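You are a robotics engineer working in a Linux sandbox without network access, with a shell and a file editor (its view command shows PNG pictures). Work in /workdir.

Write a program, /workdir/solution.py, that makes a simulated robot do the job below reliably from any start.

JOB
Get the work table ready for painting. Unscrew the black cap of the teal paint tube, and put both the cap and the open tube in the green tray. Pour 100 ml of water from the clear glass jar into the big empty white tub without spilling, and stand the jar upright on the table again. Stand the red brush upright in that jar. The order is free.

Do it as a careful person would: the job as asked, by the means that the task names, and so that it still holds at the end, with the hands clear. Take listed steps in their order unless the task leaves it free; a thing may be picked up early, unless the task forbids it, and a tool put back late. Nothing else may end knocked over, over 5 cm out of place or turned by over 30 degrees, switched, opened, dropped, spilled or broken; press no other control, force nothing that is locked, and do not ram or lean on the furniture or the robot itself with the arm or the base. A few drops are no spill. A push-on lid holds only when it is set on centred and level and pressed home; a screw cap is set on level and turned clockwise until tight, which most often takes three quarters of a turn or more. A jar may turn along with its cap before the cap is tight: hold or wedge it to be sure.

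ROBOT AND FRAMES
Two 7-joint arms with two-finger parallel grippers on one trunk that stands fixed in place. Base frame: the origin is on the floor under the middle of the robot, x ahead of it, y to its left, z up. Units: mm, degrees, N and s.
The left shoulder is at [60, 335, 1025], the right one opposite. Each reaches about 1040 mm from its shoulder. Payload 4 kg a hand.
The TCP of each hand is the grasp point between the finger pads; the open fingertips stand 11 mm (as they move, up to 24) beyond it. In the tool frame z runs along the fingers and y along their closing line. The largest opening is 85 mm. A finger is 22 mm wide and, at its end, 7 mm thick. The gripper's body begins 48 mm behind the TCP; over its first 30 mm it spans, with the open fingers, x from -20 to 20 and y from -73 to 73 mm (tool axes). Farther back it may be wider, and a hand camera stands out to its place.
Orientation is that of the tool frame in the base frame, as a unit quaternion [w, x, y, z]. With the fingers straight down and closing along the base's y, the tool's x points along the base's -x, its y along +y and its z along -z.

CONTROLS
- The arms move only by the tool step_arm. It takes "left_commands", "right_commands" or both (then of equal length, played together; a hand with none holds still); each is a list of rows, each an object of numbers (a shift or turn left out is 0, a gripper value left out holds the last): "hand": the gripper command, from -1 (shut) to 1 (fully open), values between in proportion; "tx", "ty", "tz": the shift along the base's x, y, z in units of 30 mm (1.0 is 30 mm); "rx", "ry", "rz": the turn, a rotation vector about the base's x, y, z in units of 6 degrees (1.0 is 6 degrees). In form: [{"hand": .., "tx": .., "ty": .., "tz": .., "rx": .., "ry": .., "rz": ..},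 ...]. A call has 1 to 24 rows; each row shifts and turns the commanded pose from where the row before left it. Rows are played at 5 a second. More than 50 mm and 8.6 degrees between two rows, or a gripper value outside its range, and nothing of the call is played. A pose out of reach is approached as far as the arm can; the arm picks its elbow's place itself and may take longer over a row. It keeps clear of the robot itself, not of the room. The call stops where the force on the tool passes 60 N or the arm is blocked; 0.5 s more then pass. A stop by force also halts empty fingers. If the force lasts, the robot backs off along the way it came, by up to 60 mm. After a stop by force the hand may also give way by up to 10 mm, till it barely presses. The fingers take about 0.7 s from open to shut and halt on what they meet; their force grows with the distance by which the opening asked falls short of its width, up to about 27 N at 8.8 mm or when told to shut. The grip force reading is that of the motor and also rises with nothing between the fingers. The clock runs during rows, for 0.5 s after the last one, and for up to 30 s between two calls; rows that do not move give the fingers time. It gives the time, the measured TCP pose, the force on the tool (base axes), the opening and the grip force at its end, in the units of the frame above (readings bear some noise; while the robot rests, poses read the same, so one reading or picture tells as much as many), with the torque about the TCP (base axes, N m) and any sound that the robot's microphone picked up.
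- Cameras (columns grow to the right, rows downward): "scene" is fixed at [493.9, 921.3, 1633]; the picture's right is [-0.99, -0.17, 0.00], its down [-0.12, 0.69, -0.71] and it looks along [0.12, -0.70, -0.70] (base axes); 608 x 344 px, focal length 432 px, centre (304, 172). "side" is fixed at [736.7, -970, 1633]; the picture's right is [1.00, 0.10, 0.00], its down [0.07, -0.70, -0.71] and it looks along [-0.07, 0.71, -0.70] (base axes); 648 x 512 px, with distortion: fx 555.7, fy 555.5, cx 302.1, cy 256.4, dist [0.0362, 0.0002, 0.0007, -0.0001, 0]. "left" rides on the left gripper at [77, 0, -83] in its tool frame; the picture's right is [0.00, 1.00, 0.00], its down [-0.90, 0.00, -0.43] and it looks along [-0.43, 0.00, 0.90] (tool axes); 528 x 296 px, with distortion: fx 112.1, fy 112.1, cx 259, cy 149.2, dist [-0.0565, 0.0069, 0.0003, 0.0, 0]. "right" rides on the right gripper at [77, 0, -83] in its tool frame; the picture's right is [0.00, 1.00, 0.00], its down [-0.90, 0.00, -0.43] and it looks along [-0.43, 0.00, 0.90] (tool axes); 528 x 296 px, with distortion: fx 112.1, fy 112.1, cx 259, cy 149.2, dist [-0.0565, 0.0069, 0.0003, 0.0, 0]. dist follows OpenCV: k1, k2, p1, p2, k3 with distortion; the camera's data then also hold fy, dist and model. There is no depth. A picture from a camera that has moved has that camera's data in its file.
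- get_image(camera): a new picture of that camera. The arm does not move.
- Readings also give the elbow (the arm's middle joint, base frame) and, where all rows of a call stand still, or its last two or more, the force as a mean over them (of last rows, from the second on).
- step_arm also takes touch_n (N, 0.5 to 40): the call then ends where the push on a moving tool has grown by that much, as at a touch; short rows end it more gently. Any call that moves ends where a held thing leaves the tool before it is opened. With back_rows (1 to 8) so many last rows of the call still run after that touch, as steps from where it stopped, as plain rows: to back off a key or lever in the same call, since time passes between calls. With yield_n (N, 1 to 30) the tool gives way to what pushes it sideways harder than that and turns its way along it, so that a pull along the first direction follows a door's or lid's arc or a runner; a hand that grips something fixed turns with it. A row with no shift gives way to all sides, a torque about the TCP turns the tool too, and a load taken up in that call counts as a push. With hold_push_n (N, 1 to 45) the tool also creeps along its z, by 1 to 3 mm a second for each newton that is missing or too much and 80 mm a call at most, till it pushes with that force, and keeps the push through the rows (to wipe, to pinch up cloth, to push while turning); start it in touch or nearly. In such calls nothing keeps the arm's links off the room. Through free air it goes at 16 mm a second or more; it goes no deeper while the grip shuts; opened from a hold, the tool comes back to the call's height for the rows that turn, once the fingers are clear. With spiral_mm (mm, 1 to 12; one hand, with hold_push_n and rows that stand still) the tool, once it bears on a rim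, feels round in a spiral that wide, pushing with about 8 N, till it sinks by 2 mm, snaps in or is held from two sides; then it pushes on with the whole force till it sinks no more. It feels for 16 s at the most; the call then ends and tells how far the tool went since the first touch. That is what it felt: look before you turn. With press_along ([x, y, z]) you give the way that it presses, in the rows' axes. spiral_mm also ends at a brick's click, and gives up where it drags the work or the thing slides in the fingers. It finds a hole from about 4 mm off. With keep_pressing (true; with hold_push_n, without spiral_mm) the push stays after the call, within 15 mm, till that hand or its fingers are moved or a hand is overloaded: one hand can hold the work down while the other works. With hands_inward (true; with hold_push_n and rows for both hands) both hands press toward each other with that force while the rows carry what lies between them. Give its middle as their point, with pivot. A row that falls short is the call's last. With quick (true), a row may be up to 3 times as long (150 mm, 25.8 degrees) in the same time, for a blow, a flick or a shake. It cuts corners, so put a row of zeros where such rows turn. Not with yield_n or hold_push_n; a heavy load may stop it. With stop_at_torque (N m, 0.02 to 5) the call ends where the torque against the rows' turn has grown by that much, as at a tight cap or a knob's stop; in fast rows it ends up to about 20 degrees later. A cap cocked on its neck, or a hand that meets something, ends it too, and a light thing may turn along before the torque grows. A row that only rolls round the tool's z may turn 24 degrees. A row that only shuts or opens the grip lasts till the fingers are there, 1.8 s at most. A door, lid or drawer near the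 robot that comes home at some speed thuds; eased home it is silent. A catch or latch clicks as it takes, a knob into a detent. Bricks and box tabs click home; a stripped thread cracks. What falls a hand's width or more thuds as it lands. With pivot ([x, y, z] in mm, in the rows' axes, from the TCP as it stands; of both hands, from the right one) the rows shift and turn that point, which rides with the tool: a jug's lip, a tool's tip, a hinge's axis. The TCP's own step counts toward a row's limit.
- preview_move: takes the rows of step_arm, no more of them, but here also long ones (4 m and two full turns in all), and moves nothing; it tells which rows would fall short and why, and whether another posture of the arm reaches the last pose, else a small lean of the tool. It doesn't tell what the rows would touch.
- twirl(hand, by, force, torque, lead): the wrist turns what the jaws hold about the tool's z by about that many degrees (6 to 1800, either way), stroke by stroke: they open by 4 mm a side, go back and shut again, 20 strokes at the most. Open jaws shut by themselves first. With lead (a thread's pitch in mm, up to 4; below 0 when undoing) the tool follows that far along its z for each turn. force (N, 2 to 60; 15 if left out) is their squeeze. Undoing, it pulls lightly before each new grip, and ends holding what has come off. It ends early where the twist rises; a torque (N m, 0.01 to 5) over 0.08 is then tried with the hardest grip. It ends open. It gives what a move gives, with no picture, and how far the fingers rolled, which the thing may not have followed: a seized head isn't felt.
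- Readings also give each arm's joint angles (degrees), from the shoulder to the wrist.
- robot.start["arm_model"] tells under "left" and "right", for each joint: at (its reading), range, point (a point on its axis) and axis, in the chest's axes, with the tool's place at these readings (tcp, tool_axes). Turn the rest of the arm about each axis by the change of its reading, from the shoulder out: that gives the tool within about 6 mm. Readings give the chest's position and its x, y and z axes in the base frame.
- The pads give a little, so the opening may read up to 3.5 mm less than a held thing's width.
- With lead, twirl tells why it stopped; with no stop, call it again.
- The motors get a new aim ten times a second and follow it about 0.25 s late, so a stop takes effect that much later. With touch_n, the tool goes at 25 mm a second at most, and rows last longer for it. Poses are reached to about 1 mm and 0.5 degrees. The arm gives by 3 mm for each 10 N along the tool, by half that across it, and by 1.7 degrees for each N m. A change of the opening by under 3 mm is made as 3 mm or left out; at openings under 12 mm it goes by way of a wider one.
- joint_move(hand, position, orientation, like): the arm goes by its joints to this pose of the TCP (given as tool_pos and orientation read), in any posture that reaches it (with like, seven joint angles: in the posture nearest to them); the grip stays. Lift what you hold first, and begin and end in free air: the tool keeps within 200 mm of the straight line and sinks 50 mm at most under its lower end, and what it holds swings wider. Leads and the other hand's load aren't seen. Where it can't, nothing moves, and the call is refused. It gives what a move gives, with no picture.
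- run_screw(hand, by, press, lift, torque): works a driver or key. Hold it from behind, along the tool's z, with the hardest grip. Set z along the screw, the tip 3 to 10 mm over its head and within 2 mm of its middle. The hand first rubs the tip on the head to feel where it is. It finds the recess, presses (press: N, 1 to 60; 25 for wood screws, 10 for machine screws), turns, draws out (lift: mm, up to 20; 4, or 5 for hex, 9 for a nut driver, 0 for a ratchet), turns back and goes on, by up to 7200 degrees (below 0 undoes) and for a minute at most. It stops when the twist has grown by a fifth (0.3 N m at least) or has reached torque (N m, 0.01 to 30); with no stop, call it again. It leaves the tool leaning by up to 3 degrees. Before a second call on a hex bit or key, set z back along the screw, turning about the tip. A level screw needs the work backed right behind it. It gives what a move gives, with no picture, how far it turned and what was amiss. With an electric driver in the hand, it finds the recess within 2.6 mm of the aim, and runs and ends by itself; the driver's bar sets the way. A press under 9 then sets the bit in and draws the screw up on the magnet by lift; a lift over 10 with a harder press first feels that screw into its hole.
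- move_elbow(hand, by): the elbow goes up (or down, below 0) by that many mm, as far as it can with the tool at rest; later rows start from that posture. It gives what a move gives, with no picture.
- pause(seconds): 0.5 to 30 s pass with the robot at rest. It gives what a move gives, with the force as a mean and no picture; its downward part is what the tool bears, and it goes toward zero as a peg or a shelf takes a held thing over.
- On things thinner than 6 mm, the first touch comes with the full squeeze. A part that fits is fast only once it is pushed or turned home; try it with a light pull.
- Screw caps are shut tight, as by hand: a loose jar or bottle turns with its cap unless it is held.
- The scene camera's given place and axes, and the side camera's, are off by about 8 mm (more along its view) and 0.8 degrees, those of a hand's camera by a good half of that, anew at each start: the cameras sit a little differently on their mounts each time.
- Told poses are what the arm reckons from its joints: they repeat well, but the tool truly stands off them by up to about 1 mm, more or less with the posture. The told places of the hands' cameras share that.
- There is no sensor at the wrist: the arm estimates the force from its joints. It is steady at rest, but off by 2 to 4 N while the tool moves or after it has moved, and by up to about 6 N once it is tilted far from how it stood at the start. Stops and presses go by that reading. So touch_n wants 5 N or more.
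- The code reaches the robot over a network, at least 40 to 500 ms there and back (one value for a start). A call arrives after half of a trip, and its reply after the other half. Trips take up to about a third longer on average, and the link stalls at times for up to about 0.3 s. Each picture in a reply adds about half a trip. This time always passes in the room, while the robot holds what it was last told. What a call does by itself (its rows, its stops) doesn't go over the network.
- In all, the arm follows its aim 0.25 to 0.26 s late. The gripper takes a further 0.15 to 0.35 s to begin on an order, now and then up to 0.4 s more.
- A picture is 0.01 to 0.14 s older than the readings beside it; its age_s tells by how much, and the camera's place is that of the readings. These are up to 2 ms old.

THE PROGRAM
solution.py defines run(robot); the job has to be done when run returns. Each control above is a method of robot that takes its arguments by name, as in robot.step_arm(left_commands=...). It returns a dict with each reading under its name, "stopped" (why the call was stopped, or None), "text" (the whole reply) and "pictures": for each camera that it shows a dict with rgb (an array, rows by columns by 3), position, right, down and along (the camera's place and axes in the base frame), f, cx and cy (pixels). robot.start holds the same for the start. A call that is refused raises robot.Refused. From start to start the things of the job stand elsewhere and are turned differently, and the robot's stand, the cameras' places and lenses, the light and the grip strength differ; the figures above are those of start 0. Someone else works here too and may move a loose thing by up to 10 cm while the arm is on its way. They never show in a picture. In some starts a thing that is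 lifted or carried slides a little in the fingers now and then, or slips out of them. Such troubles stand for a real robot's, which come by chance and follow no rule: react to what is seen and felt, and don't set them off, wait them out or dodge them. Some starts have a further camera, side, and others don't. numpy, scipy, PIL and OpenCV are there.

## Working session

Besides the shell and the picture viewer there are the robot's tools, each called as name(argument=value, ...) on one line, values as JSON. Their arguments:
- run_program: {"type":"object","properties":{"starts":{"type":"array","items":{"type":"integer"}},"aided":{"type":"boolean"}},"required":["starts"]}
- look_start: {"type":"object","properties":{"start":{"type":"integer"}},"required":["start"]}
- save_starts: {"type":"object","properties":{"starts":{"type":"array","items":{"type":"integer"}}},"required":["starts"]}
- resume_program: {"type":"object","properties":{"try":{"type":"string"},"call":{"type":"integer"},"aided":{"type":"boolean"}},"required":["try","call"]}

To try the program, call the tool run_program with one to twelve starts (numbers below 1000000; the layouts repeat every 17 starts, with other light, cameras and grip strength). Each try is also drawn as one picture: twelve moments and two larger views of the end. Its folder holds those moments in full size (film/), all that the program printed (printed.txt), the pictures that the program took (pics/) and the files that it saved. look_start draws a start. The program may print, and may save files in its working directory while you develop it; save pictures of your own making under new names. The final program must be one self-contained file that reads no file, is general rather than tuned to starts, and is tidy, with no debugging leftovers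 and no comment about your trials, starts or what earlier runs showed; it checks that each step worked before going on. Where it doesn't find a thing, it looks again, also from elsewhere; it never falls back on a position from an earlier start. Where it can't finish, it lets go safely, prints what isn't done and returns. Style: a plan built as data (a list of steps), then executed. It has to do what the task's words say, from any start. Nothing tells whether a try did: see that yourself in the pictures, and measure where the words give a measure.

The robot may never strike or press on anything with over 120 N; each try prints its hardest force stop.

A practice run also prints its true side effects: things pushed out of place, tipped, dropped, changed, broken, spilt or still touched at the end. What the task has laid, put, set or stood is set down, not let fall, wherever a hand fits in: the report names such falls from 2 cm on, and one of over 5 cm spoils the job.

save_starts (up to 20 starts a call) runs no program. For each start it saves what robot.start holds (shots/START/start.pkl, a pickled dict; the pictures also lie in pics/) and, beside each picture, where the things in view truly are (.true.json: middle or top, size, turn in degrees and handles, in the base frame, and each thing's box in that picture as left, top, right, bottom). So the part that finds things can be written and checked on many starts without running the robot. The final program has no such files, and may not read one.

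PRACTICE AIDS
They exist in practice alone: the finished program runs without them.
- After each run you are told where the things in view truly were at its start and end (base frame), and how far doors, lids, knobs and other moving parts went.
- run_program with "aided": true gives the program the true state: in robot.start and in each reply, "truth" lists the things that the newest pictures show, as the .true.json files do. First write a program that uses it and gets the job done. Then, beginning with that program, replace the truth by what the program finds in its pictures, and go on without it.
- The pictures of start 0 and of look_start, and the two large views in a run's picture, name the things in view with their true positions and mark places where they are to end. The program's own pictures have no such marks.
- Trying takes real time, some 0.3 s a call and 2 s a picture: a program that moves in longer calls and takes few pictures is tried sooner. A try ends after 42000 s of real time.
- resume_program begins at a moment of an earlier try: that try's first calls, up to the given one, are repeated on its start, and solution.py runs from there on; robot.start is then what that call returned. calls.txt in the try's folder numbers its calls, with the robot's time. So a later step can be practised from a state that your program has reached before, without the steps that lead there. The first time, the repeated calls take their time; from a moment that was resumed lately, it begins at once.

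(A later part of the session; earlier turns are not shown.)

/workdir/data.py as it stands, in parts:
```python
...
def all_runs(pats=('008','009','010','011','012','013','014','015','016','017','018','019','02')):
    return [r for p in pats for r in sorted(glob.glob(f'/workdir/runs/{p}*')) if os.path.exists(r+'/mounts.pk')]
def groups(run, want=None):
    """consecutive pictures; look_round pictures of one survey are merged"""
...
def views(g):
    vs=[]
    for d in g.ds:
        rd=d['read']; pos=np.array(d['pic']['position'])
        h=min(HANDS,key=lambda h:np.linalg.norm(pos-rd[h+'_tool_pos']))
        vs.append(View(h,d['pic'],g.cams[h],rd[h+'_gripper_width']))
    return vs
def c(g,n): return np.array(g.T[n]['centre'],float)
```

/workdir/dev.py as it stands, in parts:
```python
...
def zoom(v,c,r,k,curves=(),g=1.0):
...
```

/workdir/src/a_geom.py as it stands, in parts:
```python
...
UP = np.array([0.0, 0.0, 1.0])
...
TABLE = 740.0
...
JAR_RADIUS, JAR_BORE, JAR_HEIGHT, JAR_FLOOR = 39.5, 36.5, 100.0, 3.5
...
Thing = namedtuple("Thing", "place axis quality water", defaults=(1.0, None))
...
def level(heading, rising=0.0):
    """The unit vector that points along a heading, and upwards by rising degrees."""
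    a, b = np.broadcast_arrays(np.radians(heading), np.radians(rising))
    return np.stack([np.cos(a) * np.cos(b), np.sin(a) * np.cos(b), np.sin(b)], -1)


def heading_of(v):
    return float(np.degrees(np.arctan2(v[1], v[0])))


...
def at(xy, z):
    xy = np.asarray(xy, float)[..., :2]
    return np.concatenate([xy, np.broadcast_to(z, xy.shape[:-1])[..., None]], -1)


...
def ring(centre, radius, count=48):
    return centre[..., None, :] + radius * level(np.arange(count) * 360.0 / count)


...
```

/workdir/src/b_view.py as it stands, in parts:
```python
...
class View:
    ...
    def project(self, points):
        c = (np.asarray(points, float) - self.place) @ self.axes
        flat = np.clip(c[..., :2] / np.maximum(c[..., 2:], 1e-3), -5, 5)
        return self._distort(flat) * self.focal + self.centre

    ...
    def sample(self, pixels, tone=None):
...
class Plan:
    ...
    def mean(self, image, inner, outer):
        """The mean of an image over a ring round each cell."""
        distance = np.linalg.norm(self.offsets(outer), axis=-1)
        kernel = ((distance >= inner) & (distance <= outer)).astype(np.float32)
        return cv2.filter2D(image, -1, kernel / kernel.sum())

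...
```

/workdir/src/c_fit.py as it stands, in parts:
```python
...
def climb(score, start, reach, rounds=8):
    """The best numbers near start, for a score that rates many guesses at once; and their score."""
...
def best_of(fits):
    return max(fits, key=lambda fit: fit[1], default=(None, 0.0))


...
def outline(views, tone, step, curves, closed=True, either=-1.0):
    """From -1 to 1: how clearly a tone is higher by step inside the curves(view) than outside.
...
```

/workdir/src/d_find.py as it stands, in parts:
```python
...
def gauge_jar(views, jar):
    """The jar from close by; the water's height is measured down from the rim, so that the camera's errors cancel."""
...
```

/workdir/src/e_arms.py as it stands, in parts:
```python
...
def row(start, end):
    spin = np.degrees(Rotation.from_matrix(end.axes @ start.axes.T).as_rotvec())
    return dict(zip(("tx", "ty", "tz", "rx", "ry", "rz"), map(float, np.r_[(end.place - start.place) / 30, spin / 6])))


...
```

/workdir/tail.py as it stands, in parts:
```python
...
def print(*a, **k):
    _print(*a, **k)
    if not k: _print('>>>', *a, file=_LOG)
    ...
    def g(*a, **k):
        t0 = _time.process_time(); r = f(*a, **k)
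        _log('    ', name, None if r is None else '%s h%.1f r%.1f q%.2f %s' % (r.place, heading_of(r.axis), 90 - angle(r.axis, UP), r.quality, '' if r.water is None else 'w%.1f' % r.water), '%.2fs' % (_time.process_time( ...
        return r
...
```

```bash
cd /workdir && cat e19.py | head -40; cat src/b_view.py | sed -n 1,110p
```

```text
from data import *
for r in all_runs(('013',)):
    gs=groups(r); L=[g for g in gs if g.who=='look'][-8:]
    if len(L)<8 or '79' in r or '78' in r: continue
    vs=[views(g)[-1] for g in L]; j=c(L[0],'jar'); t0=time.time()
    a=gauge_jar([vs[3],vs[5]],Thing(at(j,740)+[2,-2,0],UP)); t1=time.time()-t0
    print(r[-2:],a.place-at(j,740),'q%.2f w%.1f %.2fs'%(a.quality,a.water,t1))
# ---------------------------------------------------------------- pictures

# How a hand camera differs from what is told: the error of its mount (mm, degrees) and its colour cast.
Camera = namedtuple("Camera", "error cast", defaults=(np.zeros(6), np.zeros(3)))


class View:
    """A picture of a hand camera, corrected for that camera's errors."""

    def __init__(self, hand, picture, camera, opening):
        self.hand, self.opening = hand, opening
        self.rgb = np.asarray(picture["rgb"]).astype(np.float32)
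        self.told_place = np.array(picture["position"], float)
        self.told_axes = Rotation.from_matrix(
            np.array([picture["right"], picture["down"], picture["along"]], float).T).as_matrix()
        self.focal = np.array([picture["f"], picture.get("fy", picture["f"])], float)
        self.centre = np.array([picture["cx"], picture["cy"]], float) - 0.5
        self.dist = np.array(picture.get("dist", np.zeros(5)), float)
        self.mount(camera.error)
        self.balance(camera.cast)

    def mount(self, error):
        self.place = self.told_place + self.told_axes @ error[:3]
        self.axes = self.told_axes @ cv2.Rodrigues(np.radians(error[3:]))[0]

    def balance(self, cast):
        """Makes the pictures of the tones by which things are told apart; the table's grey is neutral in them."""
        r, g, b = np.moveaxis(np.log(cv2.GaussianBlur(self.rgb, (0, 0), 0.7) * np.exp(-cast, dtype=np.float32) + 8), -1, 0)
        self.tones = {"light": g, "dark": -g, "white": g + 0.7 * soft(g, 5.25, 5.56),
                      "green": g - r, "plain": r - g, "blue": b - r,
                      "red": np.maximum(r - g - 0.5 * np.maximum(g - b - 0.3, 0), 0),
                      "teal": soft(g - r, 0.2, 1.2) * soft(g - b, 0.22, 0.1),
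                      "tray": soft(g - r, 0.3, 0.8) * soft(g - b, 0.1, 0.2) * soft(g - b, 0.7, 0.5)}

    def _distort(self, p):
        k1, k2, p1, p2, k3 = self.dist
        x, y = p[..., 0], p[..., 1]
        r2 = x * x + y * y
        k = 1 + r2 * (k1 + r2 * (k2 + r2 * k3))
        return np.stack([x * k + 2 * p1 * x * y + p2 * (r2 + 2 * x * x),
                         y * k + p1 * (r2 + 2 * y * y) + 2 * p2 * x * y], -1)

    def project(self, points):
        c = (np.asarray(points, float) - self.place) @ self.axes
        flat = np.clip(c[..., :2] / np.maximum(c[..., 2:], 1e-3), -5, 5)
        return self._distort(flat) * self.focal + self.centre

    def bearings(self, pixels):
        """Unit vectors towards pixels, in the camera's own axes."""
        seen = (np.asarray(pixels, float) - self.centre) / self.focal
        p = seen.copy()
        for _ in range(25):
            p += 0.7 * (seen - self._distort(p))
        return unit(np.concatenate([p, np.ones_like(p[..., :1])], -1))

    def rays(self, pixels):
        return self.bearings(pixels) @ self.axes.T

    def on_plane(self, pixels, z):
        d = self.rays(pixels)
        return self.place + d * ((z - self.place[2]) / np.minimum(d[..., 2], -1e-3))[..., None]

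    def shows(self, pixels):
        """Whether pixels lie in the picture and clear of the camera's own gripper."""
        h, w = self.rgb.shape[:2]
        inside = (pixels[..., 0] > 2) & (pixels[..., 0] < w - 3) & (pixels[..., 1] > 2) & (pixels[..., 1] < h - 3)
        x, y = np.moveaxis((pixels - self.centre) / self.focal, -1, 0)
        pad = 0.0042 * self.opening
        return inside & (y < np.interp(np.abs(x), [pad - 0.04, pad, pad + 0.2, 1.0, 1.9], [0.65, 0.1, 0.1, 0.42, 1.35]))

    def sample(self, pixels, tone=None):
        image = self.tones.get(tone, self.rgb)
        flat = np.asarray(pixels, np.float32).reshape(-1, 2)
        padded = np.zeros((-(-len(flat) // 1024) * 1024, 2), np.float32)
        padded[:len(flat)] = flat
        values = cv2.remap(image, padded.reshape(-1, 1024, 2), None, cv2.INTER_CUBIC, borderMode=cv2.BORDER_REPLICATE)
        return values.reshape(len(padded), -1)[:len(flat)].reshape(pixels.shape[:-1] + image.shape[2:])


class Plan:
    """A grid on the table; pictures are laid on it as seen from above."""

    def __init__(self, low, high, step):
        self.low, self.step = np.array(low, float), step
        self.xy = np.stack(np.meshgrid(np.arange(low[0], high[0], step), np.arange(low[1], high[1], step)), -1)

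    def points(self, z):
        return np.concatenate([self.xy, np.full_like(self.xy[..., :1], z)], -1)

    def place(self, cells):
        return self.low + self.step * np.asarray(cells, float)

    def lay(self, view, z, tone=None, steepest=70.0):
        """The picture on the plane at height z, and the cells that it shows well."""
        points = self.points(z)
        pixels = view.project(points)
        steep = unit(view.place - points)[..., 2] > np.cos(np.radians(steepest))
        return view.sample(pixels, tone), view.shows(pixels) & steep

    def blend(self, views, z, tone):
        """A tone on the plane at height z, as the mean of the views that show it."""
        images, good = map(np.array, zip(*[self.lay(view, z, tone) for view in views]))
        return ((images * good).sum(0) / np.maximum(good.sum(0), 1)).astype(np.float32)

    def offsets(self, reach):
        steps = np.arange(-(reach // self.step), reach // self.step + 1) * self.step
        return np.stack(np.meshgrid(steps, steps), -1).astype(np.float32)

    def mean(self, image, inner, outer):
        """The mean of an image over a ring round each cell."""
```

```bash
cd /workdir && cat data.py dev.py; cat src/c_fit.py
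```

```text
from dev import *
NAMES = {'letter tray':'tray','mixing tub':'tub','paint tube':'tube','rinsing jar':'jar','flat brush':'brush','tube cap':'cap'}
class Group: pass
def all_runs(pats=('008','009','010','011','012','013','014','015','016','017','018','019','02')):
    return [r for p in pats for r in sorted(glob.glob(f'/workdir/runs/{p}*')) if os.path.exists(r+'/mounts.pk')]
def groups(run, want=None):
    """consecutive pictures; look_round pictures of one survey are merged"""
    m=pickle.load(open(run+'/mounts.pk','rb')); out=[]; T={}; last=-9
    for f in sorted(glob.glob(run+'/p[0-9]*.pkl')):
        n=int(os.path.basename(f)[1:-4]); d=pickle.load(open(f,'rb'))
        for t in d.get('truth') or []:
            if not (t['name']=='paint tube' and t['centre'][0]>930 and t['centre'][1]>-150): T[NAMES.get(t['name'],t['name'])]=t
        who=d['who'].replace('_call2<','').replace('look<','').split('<')[0]
        if '010_' in run: who='look_round' if n<15 else {16:'close_in',18:'close_in',23:'see_held_tube',24:'see_held_tube',26:'see_held_tube',27:'see_held_tube'}.get(n,'other')
        if not(out and out[-1].who==who and (n==last+1 or who=='look_round' and n<=last+3)):
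            g=Group(); g.who=who; g.ns=[]; g.ds=[]; g.run=run; g.mounts=m; g.tag=os.path.basename(run).replace('_start','/')+':%d'%n; g.first=not out
            g.things={k:Thing(*v) for k,v in d.get('things',{}).items()}; g.loads={h:(l[0],Thing(*l[1])) for h,l in d.get('loads',{}).items()}; out.append(g)
        g=out[-1]; g.ns.append(n); g.ds.append(d); g.T=dict(T); last=n
    first=out[0]; first.cams={h:Camera(m[h]) for h in HANDS}; vs=views(first)[:8]
    cams={h:Camera(m[h],colour_cast([v for v in vs if v.hand==h])) for h in HANDS}
    for g in out: g.cams=cams
    out=[g for g in out if want is None or g.who in want]
    for g in out:
        g.read=g.ds[-1]['read']
        g.pose={h:Pose(np.array(g.read[h+'_tool_pos'],float),Rotation.from_quat(np.roll(g.read[h+'_orientation'],-1)).as_matrix()) for h in HANDS}
    return out
def views(g):
    vs=[]
    for d in g.ds:
        rd=d['read']; pos=np.array(d['pic']['position'])
        h=min(HANDS,key=lambda h:np.linalg.norm(pos-rd[h+'_tool_pos']))
        vs.append(View(h,d['pic'],g.cams[h],rd[h+'_gripper_width']))
    return vs
def c(g,n): return np.array(g.T[n]['centre'],float)
import glob, pickle, time, json, os, sys
exec(''.join(open(f).read() for f in sorted(glob.glob('/workdir/src/*.py'))))
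np.set_printoptions(precision=2, suppress=True, linewidth=170)
from mont import mont
def load(run,name,mounts=None):
    d=pickle.load(open(f'{run}/{name}.pkl','rb'))
    rd=d['read']; pos=np.array(d['pic']['position'])
    h=min(('left','right'),key=lambda h:np.linalg.norm(pos-rd[h+'_tool_pos']))
    v=View(h,d['pic'],Camera() if mounts is None else Camera(mounts[h]),rd[h+'_gripper_width']); v.read=rd; v.truth={t['name']:t for t in d.get('truth') or []}
    q=rd[h+'_orientation']; v.tool=(np.array(rd[h+'_tool_pos']),Rotation.from_quat([q[1],q[2],q[3],q[0]]).as_matrix())
    return v
SURV=['sr0','sr1','sr2','sr3','sl0','sl1','sl2','sl3']
def bgr(v,g=1.0): return (255*(np.clip(v.rgb[...,::-1],0,255)/255)**g).astype(np.uint8)
def zoom(v,c,r,k,curves=(),g=1.0):
    x,y=int(c[0]),int(c[1]); rx,ry=(r,r) if np.isscalar(r) else r
    im=cv2.copyMakeBorder(bgr(v,g),300,300,300,300,cv2.BORDER_CONSTANT)[y-ry+300:y+ry+300,x-rx+300:x+rx+300]
    im=cv2.resize(im,None,fx=k,fy=k,interpolation=cv2.INTER_CUBIC)
    cols=[(0,0,255),(0,255,0),(255,128,0),(0,255,255),(255,0,255)]
    for n,px in enumerate(curves):
        for p in np.reshape(px,(-1,2)):
            q=(p-[x-rx,y-ry]+0.5)*k-0.5
            if np.isfinite(q).all() and abs(q).max()<5000: cv2.circle(im,(int(round(q[0])),int(round(q[1]))),1,cols[n%5],-1)
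    return im
def survey_views(run):
    m=pickle.load(open(run+'/mounts.pk','rb'))
    return [load(run,'p%03d'%n,m) for n in (2,3,5,6,8,9,11,12)]
def truths(views):
    T={}
    for v in views: T.update(v.truth)
    return T


# ---------------------------------------------------------------- fitting outlines

def climb(score, start, reach, rounds=8):
    """The best numbers near start, for a score that rates many guesses at once; and their score."""
    best, reach = np.array(start, float), np.array(reach, float)
    counts = np.where(reach == 0, 1, 5 if np.count_nonzero(reach) < 4 else 3)
    grid = np.stack(np.meshgrid(*[np.linspace(-1, 1, n) for n in counts]), -1).reshape(-1, len(best))
    for _ in range(rounds):
        guesses = best + grid * reach
        scores = score(guesses)
        best, reach = guesses[scores.argmax()], reach * (0.55 if counts.max() == 5 else 0.7)
    return best, float(scores.max())


def best_of(fits):
    return max(fits, key=lambda fit: fit[1], default=(None, 0.0))


def evidence(views, measure, needed=0.8):
    """The mean of measure(view) -> (values, pixels) over the points that the views show; less where too few do."""
    total = count = 0.0
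    for view in views:
        values, pixels = measure(view)
        shown = view.shows(pixels)
        total, count = total + (values * shown).sum(-1), count + shown.sum(-1)
    return total / np.maximum(count, max(needed, len(views) / 3) * shown.shape[-1])


def outline(views, tone, step, curves, closed=True, either=-1.0):
    """From -1 to 1: how clearly a tone is higher by step inside the curves(view) than outside.

    Where it is lower instead, that counts by the share either."""
    def measure(view):
        pixels = view.project(curves(view))
        along = np.roll(pixels, -1, -2) - np.roll(pixels, 1, -2) if closed else np.gradient(pixels, axis=-2)
        out = 1.3 * unit(along[..., ::-1] * [1, -1] + 1e-9)
        out *= np.sign((out * (pixels - pixels.mean(-2, keepdims=True))).sum((-1, -2), keepdims=True))
        rise = np.tanh((view.sample(pixels - out, tone) - view.sample(pixels + out, tone)) / step)
        return np.where(rise > 0, rise, -either * rise), pixels
    return evidence(views, measure)


def filling(views, tone, points):
    """The mean of a tone at points."""
    def measure(view):
        pixels = view.project(points)
        return view.sample(pixels, tone), pixels
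    return evidence(views, measure)


def redder(view, points, axis):
    """How much redder than their surroundings the points of a thin rod are."""
    across = unit(np.cross(axis[..., None, :], view.place - points))
    red = [view.sample(view.project(points + offset * across), "red") for offset in (-12, -2, 2, 12)]
    around = np.maximum(red[0], red[3])
    return (np.tanh((red[1] - around) / 0.6) + np.tanh((red[2] - around) / 0.6)) / 2, view.project(points)


def line(start, end, count):
    return start[..., None, :] + (end - start)[..., None, :] * np.linspace(0, 1, count)[:, None]


def arc(view, centre, axis, radius, far=False):
    """The part of a ring round an axis that faces a camera, or else the rest of it."""
    side = unit(np.cross(axis, view.place - centre) + 1e-9)
    near = np.cross(side, axis)
    edge = np.arccos(np.minimum(radius / np.maximum(((view.place - centre) * near).sum(-1), 1e-3), 0.95))
    angles = (np.where(far, np.pi - edge, edge)[..., None] * np.linspace(-1, 1, 11))[..., None]
    near = near * np.where(far, -1.0, 1.0)[..., None]
    return centre[..., None, :] + radius * (np.cos(angles) * near[..., None, :] + np.sin(angles) * side[..., None, :])


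def joined(a, b, count):
    """The closed curve that two curves make with straight lines between their ends."""
    return np.concatenate([a, line(a[..., -1, :], b[..., -1, :], count)[..., 1:-1, :],
                           b[..., ::-1, :], line(b[..., 0, :], a[..., 0, :], count)[..., 1:-1, :]], -2)


def cylinder(view, base, axis, length, radius, free_base=True):
    """The outline of a cylinder; a base that is not free adjoins something as thick."""
    ahead = ((view.place - base) * axis).sum(-1)
    return joined(arc(view, base, axis, radius, (ahead < 0) & free_base),
                  arc(view, base + np.asarray(length)[..., None] * axis, axis, radius, ahead > length), 10)
```

```bash
cd /workdir && cat > e20.py <<'EOF'
from data import *
ims=[]
for s in sys.argv[1:]:
    r='/workdir/runs/014_start'+s
    gs=groups(r,('gauge',))
    for a,b in ((0,1),(2,3)):
        vs=[views(gs[a])[0],views(gs[b])[0]]; j=c(gs[b],'jar')
        t=gauge_jar(vs,Thing(at(j,740),UP))
        v=vs[1] if a==0 else vs[0]
        cc=v.project(at(t.place,800))
        ims.append(zoom(v,cc,(62,72),3,[v.project(ring(at(t.place,740+t.water),JAR_BORE,24)),v.project(ring(at(t.place,840),JAR_RADIUS,24))],0.6))
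        print(s,t.place-at(j,740),t.quality,t.water)
n=len(ims)//2
cv2.imwrite('v/g.png',np.vstack([np.hstack(ims[0::2]),np.hstack(ims[1::2])]))
EOF
python3 e20.py 101 85 94 88
```

```text
101 [0.83 3.   0.  ] 0.35307418468386625 63.4152687273438
101 [2.6  5.21 0.  ] 0.3257901523653315 30.441954954687503
85 [-1.48 -1.26  0.  ] 0.20411090850830077 60.94955874140635
85 [-0.82 -1.05  0.  ] 0.22149655985277752 32.21421442031249
94 [ 0.9  -2.81  0.  ] 0.31930253068370934 63.586194359374986
94 [1.52 1.62 0.  ] 0.2446989059448242 41.514895914843805
88 [ 0.75 -1.87  0.  ] 0.4524971961975098 63.469113093750025
88 [1.85 3.89 0.  ] 0.17638203230771152 38.47634935234373
```

View /workdir/v/g.png

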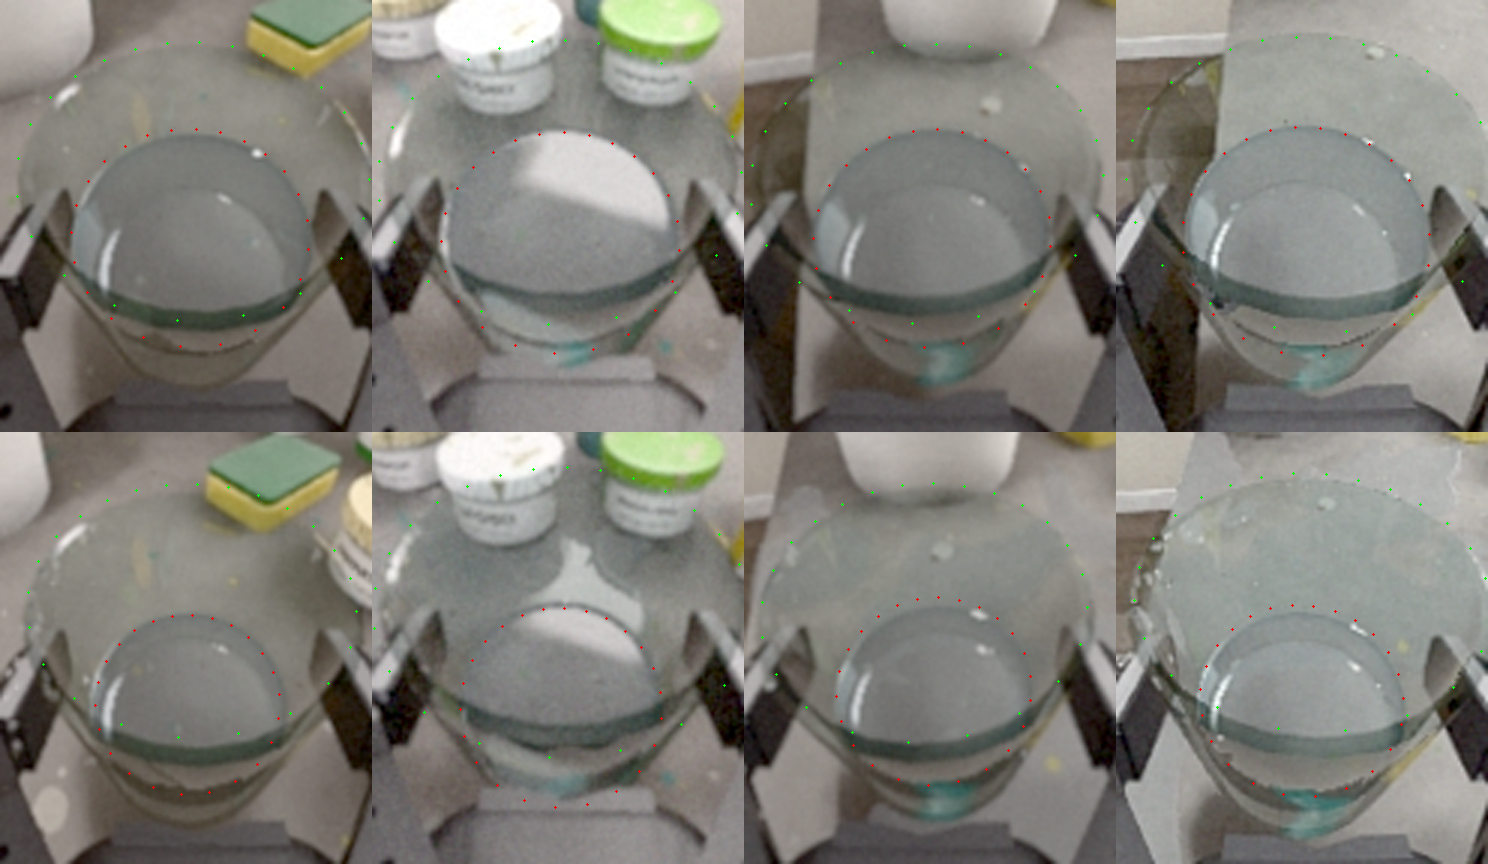

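```bash
cd /workdir && cat > gd.py <<'EOF'
from data import *
def gauge_sets():
    """(tag, views(back0, back30), true jar, true water or None, kind)"""
    out=[]
    TR={'85':120,'88':106,'91':108,'94':102}; TILT={'85':66.6,'86':65.5,'87':65.0,'88':65.0,'89':64.6,'90':65.6,'91':65.3,'93':65.6,'94':64.9,'95':65.5,'96':65.1,'101':65.2}
    for r in all_runs(('013',)):
        gs=groups(r); L=[g for g in gs if g.who=='look'][-8:]
        if len(L)<8 or '79' in r or '78' in r: continue
        vs=[views(g)[-1] for g in L]; out.append(('13/'+r[-2:],[vs[5],vs[3]],at(c(L[0],'jar'),740),63.0,'full'))
    for r in all_runs(('014',)):
        s=r.split('start')[1]; gs=groups(r,('gauge',)); vs=[views(g)[0] for g in gs]
        out.append(('14/'+s,[vs[1],vs[0]],at(c(gs[0],'jar'),740),63.0,'full'))
        p=TR.get(s,108+7.2*(TILT[s]-65.3))
        for k in (2,4): out.append(('14/%s.%d'%(s,k),[vs[k],vs[k+1]],at(c(gs[k],'jar'),740),63-p/4.185,'low' if s in TR else 'low~'))
    return out
if __name__=='__main__':
    S=gauge_sets(); cols=[]
    zs=np.arange(112,-12,-0.25); xs=np.arange(48,24,-0.1)
    for tag,vs,j,w,kind in S:
        if tag.endswith('.4'): continue
        v=vs[0]; h=heading_of(j-v.place)
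        pts=at(j,740+zs[:,None]*np.ones(1))[:,0][:,None] if 0 else (j+np.outer(zs,UP))[:,None]+JAR_BORE*level(h+np.linspace(-40,40,25))
        far=v.sample(v.project(pts))
        pts=(j+100*UP)+xs[:,None,None]*level(h+180+np.linspace(-40,40,25))
        near=v.sample(v.project(pts))[::-1]
        im=np.vstack([far,near]); im=im/np.median(far)*110
        cols.append(np.pad(np.clip(im[...,::-1],0,255).astype(np.uint8),((0,0),(0,2),(0,0))))
    cv2.imwrite('v/g.png',np.hstack(cols))
EOF
python3 gd.py
```

```text
(no output)
```

View /workdir/v/g.png

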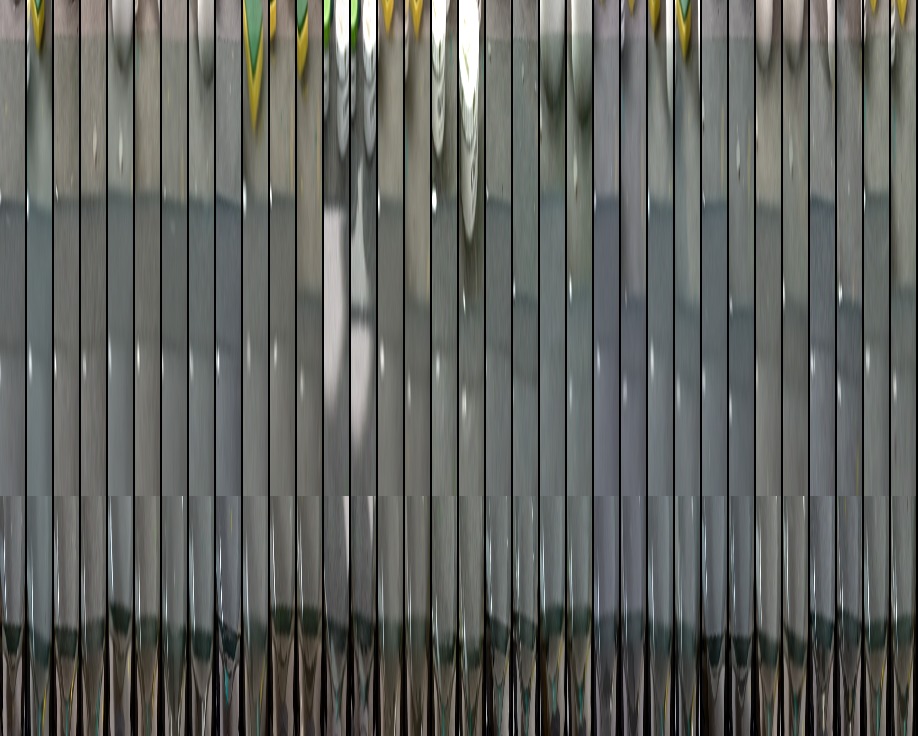

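```bash
cd /workdir && cat > e21.py <<'EOF'
from gd import *
S=gauge_sets()
def band(view,g,r=JAR_BORE,span=55,n=32):
    return at(g,TABLE+g[:,2])[:,None]+r*level(h+180+np.linspace(-span,span,n))
for tag,vs,j,w,kind in S:
    if tag.endswith('.4'): continue
    h=heading_of(j-vs[0].place)
    score=lambda g: -outline(vs,'dark',0.4,lambda v:band(v,g),closed=False)
    g,q=best_of(climb(score,[*(j[:2]+d*level(h)[:2]),100],[3,3,3]) for d in (-4,0,4))
    v=vs[0]; zs=np.arange(w-8,w+8,0.2)
    pts=(at(g,740+g[2]-100)+np.outer(zs,UP))[:,None]+JAR_BORE*level(h+np.linspace(-50,50,41))
    L=np.log(v.sample(v.project(pts))+8); d=np.median(L[:-25]-L[25:],1)   # below minus above
    k=np.linalg.norm(d,axis=1).argmax()
    print(tag,kind,'dxy',(g[:2]-j[:2]).round(1),'z %.1f q %.2f'%(g[2],q),'edge %.1f'%(zs[k]+2.5-w),'dRGB',d[k].round(2))
EOF
python3 e21.py
```

```text
13/64 full dxy [ 0.6 -0.5] z 99.6 q 0.51 edge 0.3 dRGB [-0.33 -0.28 -0.22]
13/74 full dxy [ 0.4 -2.2] z 100.3 q 0.53 edge -1.7 dRGB [-0.27 -0.23 -0.19]
13/75 full dxy [ 0.1 -0.2] z 98.0 q 0.55 edge 2.5 dRGB [-0.27 -0.22 -0.17]
13/76 full dxy [-0.4 -0.5] z 101.6 q 0.59 edge -0.1 dRGB [-0.36 -0.32 -0.28]
13/77 full dxy [1.1 1.7] z 97.9 q 0.55 edge 1.9 dRGB [-0.37 -0.3  -0.25]
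13/80 full dxy [0.  0.2] z 100.6 q 0.57 edge 1.5 dRGB [-0.26 -0.2  -0.17]
13/81 full dxy [0.8 0. ] z 97.5 q 0.56 edge 2.1 dRGB [-0.39 -0.31 -0.28]
13/82 full dxy [ 0.4 -0.1] z 95.9 q 0.57 edge 4.1 dRGB [-0.38 -0.32 -0.27]
13/83 full dxy [ 1.3 -1.1] z 99.1 q 0.60 edge 1.7 dRGB [-0.43 -0.33 -0.28]
13/84 full dxy [ 0.4 -0.3] z 100.6 q 0.48 edge -0.1 dRGB [-0.17 -0.12 -0.1 ]
14/101 full dxy [0.8 1.7] z 98.0 q 0.58 edge 0.9 dRGB [-0.35 -0.28 -0.21]
14/101.2 low~ dxy [0.9 1.2] z 99.0 q 0.60 edge 1.3 dRGB [-0.28 -0.24 -0.21]
14/85 full dxy [ 1.7 -0.7] z 94.5 q 0.59 edge 0.7 dRGB [0.74 0.7  0.74]
14/85.2 low dxy [ 1.8 -0.4] z 96.3 q 0.55 edge -2.5 dRGB [0.59 0.54 0.55]
14/86 full dxy [0.7 0.7] z 97.5 q 0.52 edge 0.9 dRGB [-0.32 -0.27 -0.24]
14/86.2 low~ dxy [0.2 0.2] z 100.4 q 0.51 edge -0.3 dRGB [-0.23 -0.21 -0.2 ]
14/87 full dxy [-1.1 -1.6] z 98.9 q 0.58 edge -0.7 dRGB [0.13 0.11 0.14]
14/87.2 low~ dxy [-1.7 -1.7] z 99.9 q 0.55 edge -2.3 dRGB [0.11 0.11 0.12]
14/88 full dxy [0.5 0.2] z 98.2 q 0.53 edge 1.5 dRGB [-0.32 -0.26 -0.21]
14/88.2 low dxy [1.  1.2] z 96.7 q 0.52 edge 2.9 dRGB [-0.19 -0.16 -0.14]
14/89 full dxy [-0.6  3.1] z 95.3 q 0.53 edge -0.9 dRGB [0.11 0.09 0.09]
14/89.2 low~ dxy [-0.1  1.9] z 98.5 q 0.49 edge -4.3 dRGB [0.08 0.05 0.06]
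14/90 full dxy [0. 1.] z 98.7 q 0.53 edge 0.7 dRGB [-0.36 -0.29 -0.25]
14/90.2 low~ dxy [0.5 1.5] z 98.0 q 0.51 edge 1.5 dRGB [-0.21 -0.16 -0.13]
14/91 full dxy [ 1.1 -0.5] z 98.6 q 0.50 edge 0.7 dRGB [-0.34 -0.27 -0.22]
14/91.2 low dxy [0.6 0.2] z 97.5 q 0.48 edge 1.7 dRGB [-0.21 -0.19 -0.15]
14/93 full dxy [-2.3 -1.5] z 95.2 q 0.52 edge 5.3 dRGB [-0.24 -0.19 -0.12]
14/93.2 low~ dxy [-0.5 -0.6] z 93.5 q 0.52 edge 5.3 dRGB [-0.22 -0.16 -0.13]
14/94 full dxy [ 0.9 -1.3] z 97.5 q 0.52 edge 1.9 dRGB [-0.36 -0.29 -0.27]
14/94.2 low dxy [ 1.3 -1.3] z 98.4 q 0.58 edge 1.5 dRGB [-0.2  -0.2  -0.18]
14/95 full dxy [1.3 0.3] z 98.9 q 0.64 edge 0.5 dRGB [-0.43 -0.35 -0.3 ]
14/95.2 low~ dxy [1.7 0.2] z 99.7 q 0.62 edge -0.5 dRGB [-0.35 -0.27 -0.24]
14/96 full dxy [-0.6 -0.5] z 101.9 q 0.54 edge 0.3 dRGB [-0.37 -0.32 -0.29]
14/96.2 low~ dxy [-0.4  0.4] z 100.6 q 0.56 edge 2.1 dRGB [-0.26 -0.22 -0.17]
```

```bash
cd /workdir && cat > e22.py <<'EOF'
from gd import *
S={s[0]:s for s in gauge_sets()}
rows=[]
for tag in ('13/76','13/82','14/101.2','14/85','14/87.2','14/93','14/89.2','14/96.2'):
    _,vs,j,w,_=S[tag]; h=heading_of(j-vs[0].place); row=[]
    for v in vs:
        pts=(j+100*UP)+np.arange(48,28,-0.2)[:,None,None]*level(h+np.arange(-180,180,0.6))
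        im=v.sample(v.project(pts)); im=im/np.median(im)*110
        im=np.clip(im[...,::-1],0,255).astype(np.uint8); im[[42,57],::12]=(0,0,255); row.append(np.pad(im,((0,3),(0,3),(0,0))))
    rows.append(np.hstack(row))
cv2.imwrite('v/g.png',np.vstack(rows))
EOF
python3 e22.py
```

```text
(no output)
```

View /workdir/v/g.png

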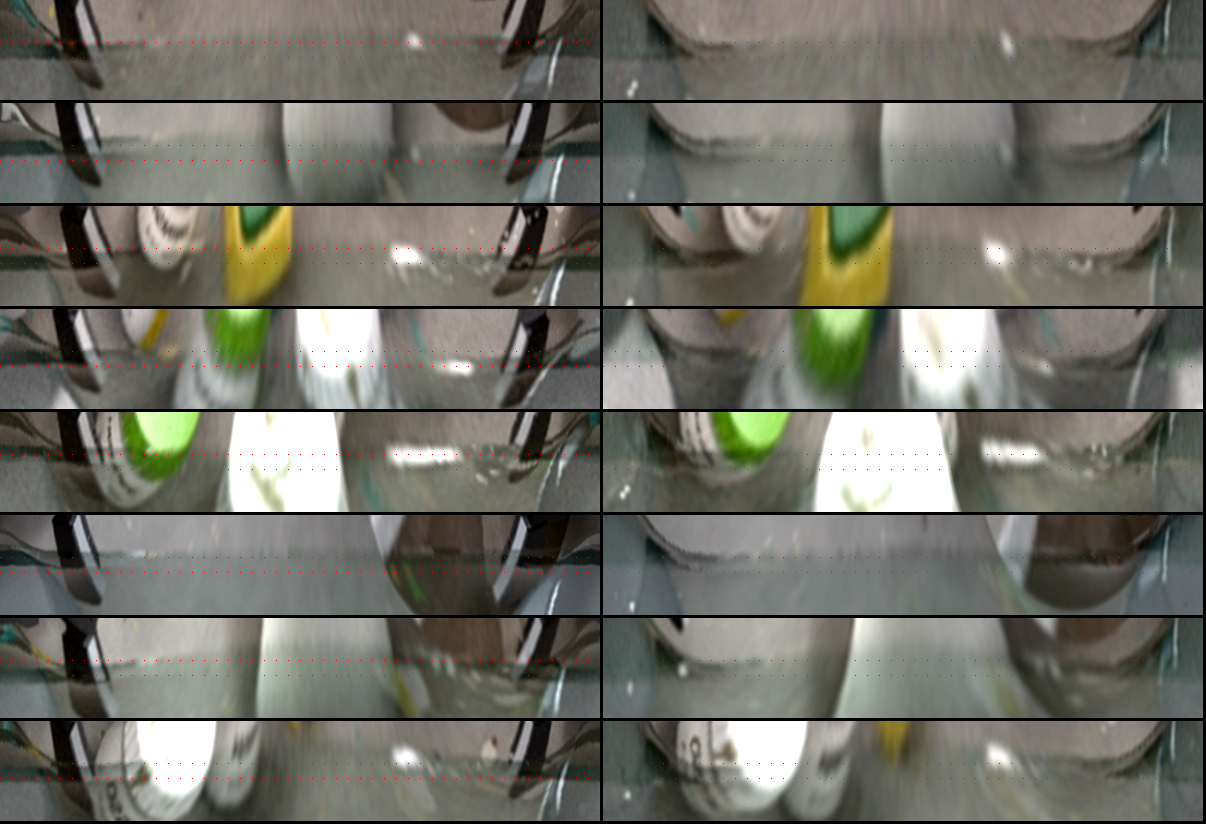

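```bash
cd /workdir && cat > e23.py <<'EOF'
from gd import *
S=gauge_sets()
rng=np.random.default_rng(0)
def far(g,h,r,span,n=48): return at(g,TABLE+g[:,2])[:,None]+r*level(h+np.linspace(-span,span,n))
def rimfit(vs,j,h,wg,wd,wn,span):
    def score(g):
        s=wg*outline(vs,'green',0.08,lambda v:far(g,h,JAR_RADIUS,span),closed=False)
        if wd: s=s+wd*outline(vs,'dark',0.2,lambda v:far(g,h,JAR_RADIUS,span),closed=False)
        if wn: s=s-wn*outline(vs,'dark',0.5,lambda v:far(g,h+180,JAR_BORE,40,24),closed=False)
        return s
    return best_of(climb(score,[*(j[:2]+d*level(h)[:2]),100],[2,2,2]) for d in (-4,0,4))
def waterfit(vs,g,h,wb,wd,either,span,step=0.25):
    zs=np.arange(15,92,0.1); G=np.c_[np.tile(g[:2],(len(zs),1)),zs+g[2]-100]
    s=wb*outline(vs,'blue',0.12,lambda v:far(G,h,JAR_BORE,span),closed=False)+wd*outline(vs,'dark',step,lambda v:far(G,h,JAR_BORE,span),closed=False,either=either)
    return zs[s.argmax()],s.max()/(wb+wd)
if __name__=='__main__':
  for rp in ((1,0,0,100),(1,1,0,100),(1,1,1,100),(1,0.5,0.5,110),(1,0,0.5,100),(1,1,2,90)):
    R=[]
    for tag,vs,j,w,kind in S:
        j0=j+np.r_[rng.normal(0,1.5,2),0]; h=heading_of(j0-vs[0].place); R.append((rimfit(vs,j0,h,*rp)[0],h))
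    D=np.array([[(g[:2]-s[2][:2])@level(h)[:2],g[2]] for (g,h),s in zip(R,S)]); print('rim',rp,'along,z',D.mean(0).round(1),D.std(0).round(2))
    for wp in ((1,0,-1,70),(1,1,-1,70),(1,1,0.5,70),(1,2,1,70),(1,1,0.5,90)):
        E=np.array([np.r_[waterfit(s[1],g,h,*wp)]-[s[3],0] for (g,h),s in zip(R,S)]); full=np.array([s[4]=='full' for s in S])
        print('   ',wp,*['%s m%.2f sd%.2f [%.1f %.1f] q%.2f |'%(n,E[m,0].mean(),E[m,0].std(),E[m,0].min(),E[m,0].max(),E[m,1].min()) for n,m in (('full',full),('low',~full))])
EOF
python3 e23.py
```

```text
rim (1, 0, 0, 100) along,z [  0.2 100.5] [1.73 1.09]
    (1, 0, -1, 70) full m-0.28 sd0.98 [-4.2 1.0] q0.27 | low m1.41 sd1.85 [-1.8 5.9] q0.08 |
    (1, 1, -1, 70) full m-0.15 sd2.99 [-2.2 13.2] q0.11 | low m4.08 sd12.35 [-2.1 46.7] q0.12 |
    (1, 1, 0.5, 70) full m-0.64 sd1.17 [-5.3 1.2] q0.29 | low m2.19 sd8.17 [-2.7 40.8] q0.19 |
    (1, 2, 1, 70) full m-0.70 sd1.33 [-6.2 1.2] q0.45 | low m0.08 sd1.77 [-3.8 4.4] q0.33 |
    (1, 1, 0.5, 90) full m-0.65 sd1.15 [-5.1 1.2] q0.30 | low m5.35 sd15.80 [-2.6 57.6] q0.20 |
rim (1, 1, 0, 100) along,z [ 1.5 99.6] [2.41 1.6 ]
    (1, 0, -1, 70) full m-0.61 sd0.42 [-1.4 0.3] q0.30 | low m0.82 sd2.46 [-2.9 8.0] q0.08 |
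    (1, 1, -1, 70) full m-0.24 sd3.78 [-2.1 16.9] q0.10 | low m1.71 sd9.02 [-2.6 44.1] q0.16 |
    (1, 1, 0.5, 70) full m-0.89 sd0.39 [-1.4 -0.0] q0.31 | low m1.66 sd8.61 [-3.1 42.0] q0.22 |
    (1, 2, 1, 70) full m-1.00 sd0.50 [-2.5 -0.0] q0.45 | low m-0.39 sd1.94 [-3.5 4.8] q0.33 |
    (1, 1, 0.5, 90) full m-0.87 sd0.38 [-1.4 0.1] q0.33 | low m2.33 sd11.65 [-2.9 57.6] q0.20 |
rim (1, 1, 1, 100) along,z [ -0.3 100.2] [1.31 1.32]
    (1, 0, -1, 70) full m0.38 sd0.77 [-0.4 2.4] q0.33 | low m1.81 sd1.13 [0.2 4.9] q0.13 |
    (1, 1, -1, 70) full m-2.42 sd9.98 [-48.0 2.5] q0.11 | low m1.18 sd1.12 [-0.3 4.0] q0.23 |
    (1, 1, 0.5, 70) full m0.02 sd0.71 [-0.8 2.2] q0.34 | low m1.26 sd0.99 [-0.1 3.5] q0.31 |
    (1, 2, 1, 70) full m-0.07 sd0.54 [-0.8 1.4] q0.45 | low m1.14 sd1.05 [-0.5 3.1] q0.35 |
    (1, 1, 0.5, 90) full m-0.10 sd0.71 [-1.3 1.8] q0.35 | low m1.31 sd0.92 [0.2 3.6] q0.32 |
rim (1, 0.5, 0.5, 110) along,z [ -0.3 100.4] [1.26 1.07]
    (1, 0, -1, 70) full m0.29 sd0.59 [-0.4 2.1] q0.12 | low m1.65 sd1.09 [0.1 4.7] q0.15 |
    (1, 1, -1, 70) full m0.47 sd3.73 [-1.1 17.3] q0.12 | low m1.05 sd1.05 [-0.4 3.9] q0.23 |
    (1, 1, 0.5, 70) full m1.21 sd6.07 [-0.6 28.9] q0.23 | low m1.04 sd0.95 [-0.2 3.3] q0.32 |
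    (1, 2, 1, 70) full m-0.36 sd0.90 [-4.0 1.2] q0.41 | low m0.67 sd1.27 [-3.3 2.9] q0.35 |
    (1, 1, 0.5, 90) full m1.15 sd6.08 [-1.0 28.9] q0.23 | low m1.06 sd0.91 [-0.1 3.4] q0.33 |
rim (1, 0, 0.5, 100) along,z [ -0.4 100.6] [1.25 1.09]
    (1, 0, -1, 70) full m0.25 sd0.39 [-0.3 1.4] q0.34 | low m1.43 sd0.67 [0.3 2.7] q0.13 |
    (1, 1, -1, 70) full m-2.60 sd9.92 [-48.0 0.8] q0.10 | low m0.76 sd0.57 [-0.2 2.3] q0.21 |
    (1, 1, 0.5, 70) full m-0.08 sd0.33 [-0.6 0.6] q0.35 | low m0.81 sd0.54 [-0.1 1.8] q0.29 |
    (1, 2, 1, 70) full m-0.11 sd0.37 [-0.7 0.7] q0.45 | low m0.60 sd0.74 [-0.6 2.4] q0.36 |
    (1, 1, 0.5, 90) full m-0.18 sd0.38 [-0.8 0.7] q0.38 | low m0.98 sd0.69 [-0.1 2.2] q0.30 |
rim (1, 1, 2, 90) along,z [ -0.3 100.1] [1.28 1.29]
    (1, 0, -1, 70) full m0.45 sd0.80 [-0.4 2.5] q0.32 | low m1.78 sd1.15 [0.1 4.8] q0.14 |
    (1, 1, -1, 70) full m-2.44 sd9.97 [-48.0 2.6] q0.12 | low m1.23 sd1.17 [-0.2 4.1] q0.23 |
    (1, 1, 0.5, 70) full m0.09 sd0.71 [-0.8 2.1] q0.34 | low m1.26 sd1.03 [-0.2 3.6] q0.31 |
    (1, 2, 1, 70) full m0.05 sd0.67 [-0.9 1.7] q0.45 | low m1.11 sd0.99 [-0.5 3.2] q0.35 |
    (1, 1, 0.5, 90) full m0.08 sd0.74 [-1.1 1.8] q0.35 | low m1.28 sd0.93 [0.0 3.6] q0.33 |
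```

```bash
cd /workdir && cat > e24.py <<'EOF'
from e23 import *
import itertools
zs=np.arange(15,92,0.1); full=np.array([s[4]=='full' for s in S]); W=np.array([s[3] for s in S])
for rp in ((1,0,0.5,100),(1,0,1,100),(1,0.2,0.7,100)):
    P=[]
    for tag,vs,j,w,kind in S:
        j0=j+np.r_[rng.normal(0,2.5,2),0]; h=heading_of(j0-vs[0].place); g=rimfit(vs,j0,h,*rp)[0]
        G=np.c_[np.tile(g[:2],(len(zs),1)),zs+g[2]-100]
        for v in vs: v.tones['bg']=v.tones['blue']-v.tones['green']
        o=lambda tone,step,span,either=-1.0,n=48: outline(vs,tone,step,lambda v:far(G,h,JAR_BORE,span,n),closed=False,either=either)
        P.append(dict(b=o('blue',0.12,70),B=o('blue',0.2,178,n=96),bg=o('bg',0.06,70),d=o('dark',0.25,70),d5=o('dark',0.25,70,0.5),d1=o('dark',0.25,70,1.0),D5=o('dark',0.25,110,0.5),D1=o('dark',0.4,178,0.7,96)))
    print(rp)
    for mix in ('b d5','B d5','B d1','b bg d5','B bg d1','b B d5','B D5','B D1','b bg D5','b B d1'):
        sc=np.array([np.mean([p[k] for k in mix.split()],0) for p in P]); z=zs[sc.argmax(1)]; E=z-W
        near=np.abs(zs[None]-W[:,None])<5; ratio=np.where(near,sc,-1).max(1)/np.where(~near,sc,-1).max(1)
        print('  %-9s'%mix,*['%s m%.2f sd%.2f [%.1f %.1f] q%.2f r%.2f |'%(n,E[m].mean(),E[m].std(),E[m].min(),E[m].max(),sc.max(1)[m].min(),ratio[m].min()) for n,m in (('full',full),('low',~full))])
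EOF
python3 e24.py
```

```text
(1, 0, 0.5, 100)
  b d5      full m-0.13 sd0.38 [-0.6 0.6] q0.35 r1.73 | low m0.86 sd0.61 [-0.3 2.1] q0.32 r1.33 |
  B d5      full m-0.25 sd0.40 [-1.0 0.6] q0.32 r1.23 | low m0.68 sd0.74 [-0.9 2.4] q0.22 r1.04 |
  B d1      full m-0.18 sd0.39 [-0.8 0.6] q0.39 r1.28 | low m0.06 sd1.68 [-4.5 2.8] q0.25 r1.01 |
  b bg d5   full m-0.09 sd0.35 [-0.5 0.7] q0.43 r1.72 | low m0.93 sd0.61 [-0.1 2.2] q0.29 r1.27 |
  B bg d1   full m-0.11 sd0.31 [-0.6 0.5] q0.44 r1.57 | low m0.66 sd1.12 [-3.7 2.7] q0.28 r1.06 |
  b B d5    full m-0.06 sd0.36 [-0.5 0.6] q0.31 r1.59 | low m1.00 sd0.59 [0.1 2.2] q0.28 r1.31 |
  B D5      full m-0.31 sd0.44 [-1.1 0.6] q0.32 r1.19 | low m0.71 sd1.01 [-1.8 2.3] q0.26 r1.12 |
  B D1      full m-0.20 sd0.39 [-1.0 0.6] q0.33 r1.27 | low m0.93 sd0.64 [-0.1 2.5] q0.25 r1.06 |
  b bg D5   full m-0.10 sd0.37 [-0.8 0.8] q0.43 r1.61 | low m1.08 sd0.65 [-0.0 2.5] q0.27 r1.20 |
  b B d1    full m-0.03 sd0.31 [-0.4 0.6] q0.44 r1.60 | low m1.02 sd0.66 [-0.1 2.5] q0.28 r1.25 |
(1, 0, 1, 100)
  b d5      full m-0.14 sd0.39 [-0.7 0.7] q0.35 r1.74 | low m0.96 sd0.66 [-0.1 2.0] q0.26 r1.30 |
  B d5      full m-0.27 sd0.47 [-1.2 0.8] q0.31 r1.25 | low m0.73 sd0.82 [-1.1 2.7] q0.22 r1.02 |
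  B d1      full m-0.22 sd0.47 [-1.2 0.8] q0.39 r1.28 | low m-0.79 sd4.85 [-22.7 2.8] q0.24 r0.99 |
  b bg d5   full m-0.08 sd0.38 [-0.7 0.7] q0.42 r1.82 | low m1.03 sd0.64 [-0.1 2.3] q0.26 r1.26 |
  B bg d1   full m-0.10 sd0.36 [-0.7 0.7] q0.44 r1.58 | low m0.77 sd1.16 [-3.8 2.7] q0.25 r1.06 |
  b B d5    full m-0.03 sd0.38 [-0.6 0.7] q0.30 r1.65 | low m1.15 sd0.62 [0.0 2.3] q0.21 r1.29 |
  B D5      full m-0.25 sd0.51 [-1.2 0.8] q0.32 r1.18 | low m0.85 sd0.96 [-1.6 2.6] q0.21 r1.07 |
  B D1      full m-0.16 sd0.41 [-0.8 0.7] q0.33 r1.30 | low m0.98 sd0.64 [-0.2 2.4] q0.21 r1.06 |
  b bg D5   full m-0.03 sd0.42 [-0.8 0.8] q0.42 r1.71 | low m1.16 sd0.66 [0.2 2.7] q0.26 r1.18 |
  b B d1    full m-0.02 sd0.34 [-0.5 0.7] q0.43 r1.66 | low m1.15 sd0.68 [0.0 2.7] q0.23 r1.23 |
(1, 0.2, 0.7, 100)
  b d5      full m-0.03 sd0.65 [-0.8 2.4] q0.32 r1.30 | low m0.88 sd0.71 [-0.1 2.8] q0.32 r1.29 |
  B d5      full m-0.19 sd0.54 [-0.8 1.5] q0.28 r1.26 | low m0.71 sd0.74 [-0.2 2.5] q0.23 r1.04 |
  B d1      full m-0.13 sd0.44 [-0.8 0.9] q0.39 r1.30 | low m0.12 sd1.33 [-3.8 2.7] q0.25 r1.03 |
  b bg d5   full m0.04 sd0.62 [-0.6 2.4] q0.40 r1.39 | low m1.01 sd0.65 [-0.0 2.6] q0.29 r1.26 |
  B bg d1   full m0.02 sd0.54 [-0.7 1.9] q0.44 r1.47 | low m0.70 sd1.03 [-3.2 2.4] q0.28 r1.11 |
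  b B d5    full m0.06 sd0.64 [-0.6 2.5] q0.27 r1.23 | low m1.01 sd0.66 [0.0 2.8] q0.28 r1.28 |
  B D5      full m-0.20 sd0.66 [-1.0 1.9] q0.29 r1.24 | low m0.78 sd0.86 [-1.4 2.6] q0.25 r1.11 |
  B D1      full m-0.10 sd0.49 [-0.8 1.2] q0.30 r1.21 | low m0.91 sd0.70 [-0.1 2.5] q0.25 r1.05 |
  b bg D5   full m0.04 sd0.67 [-0.6 2.5] q0.41 r1.35 | low m1.15 sd0.67 [0.1 2.7] q0.27 r1.22 |
  b B d1    full m0.10 sd0.54 [-0.5 2.0] q0.39 r1.43 | low m1.02 sd0.69 [-0.0 2.6] q0.29 r1.23 |
```

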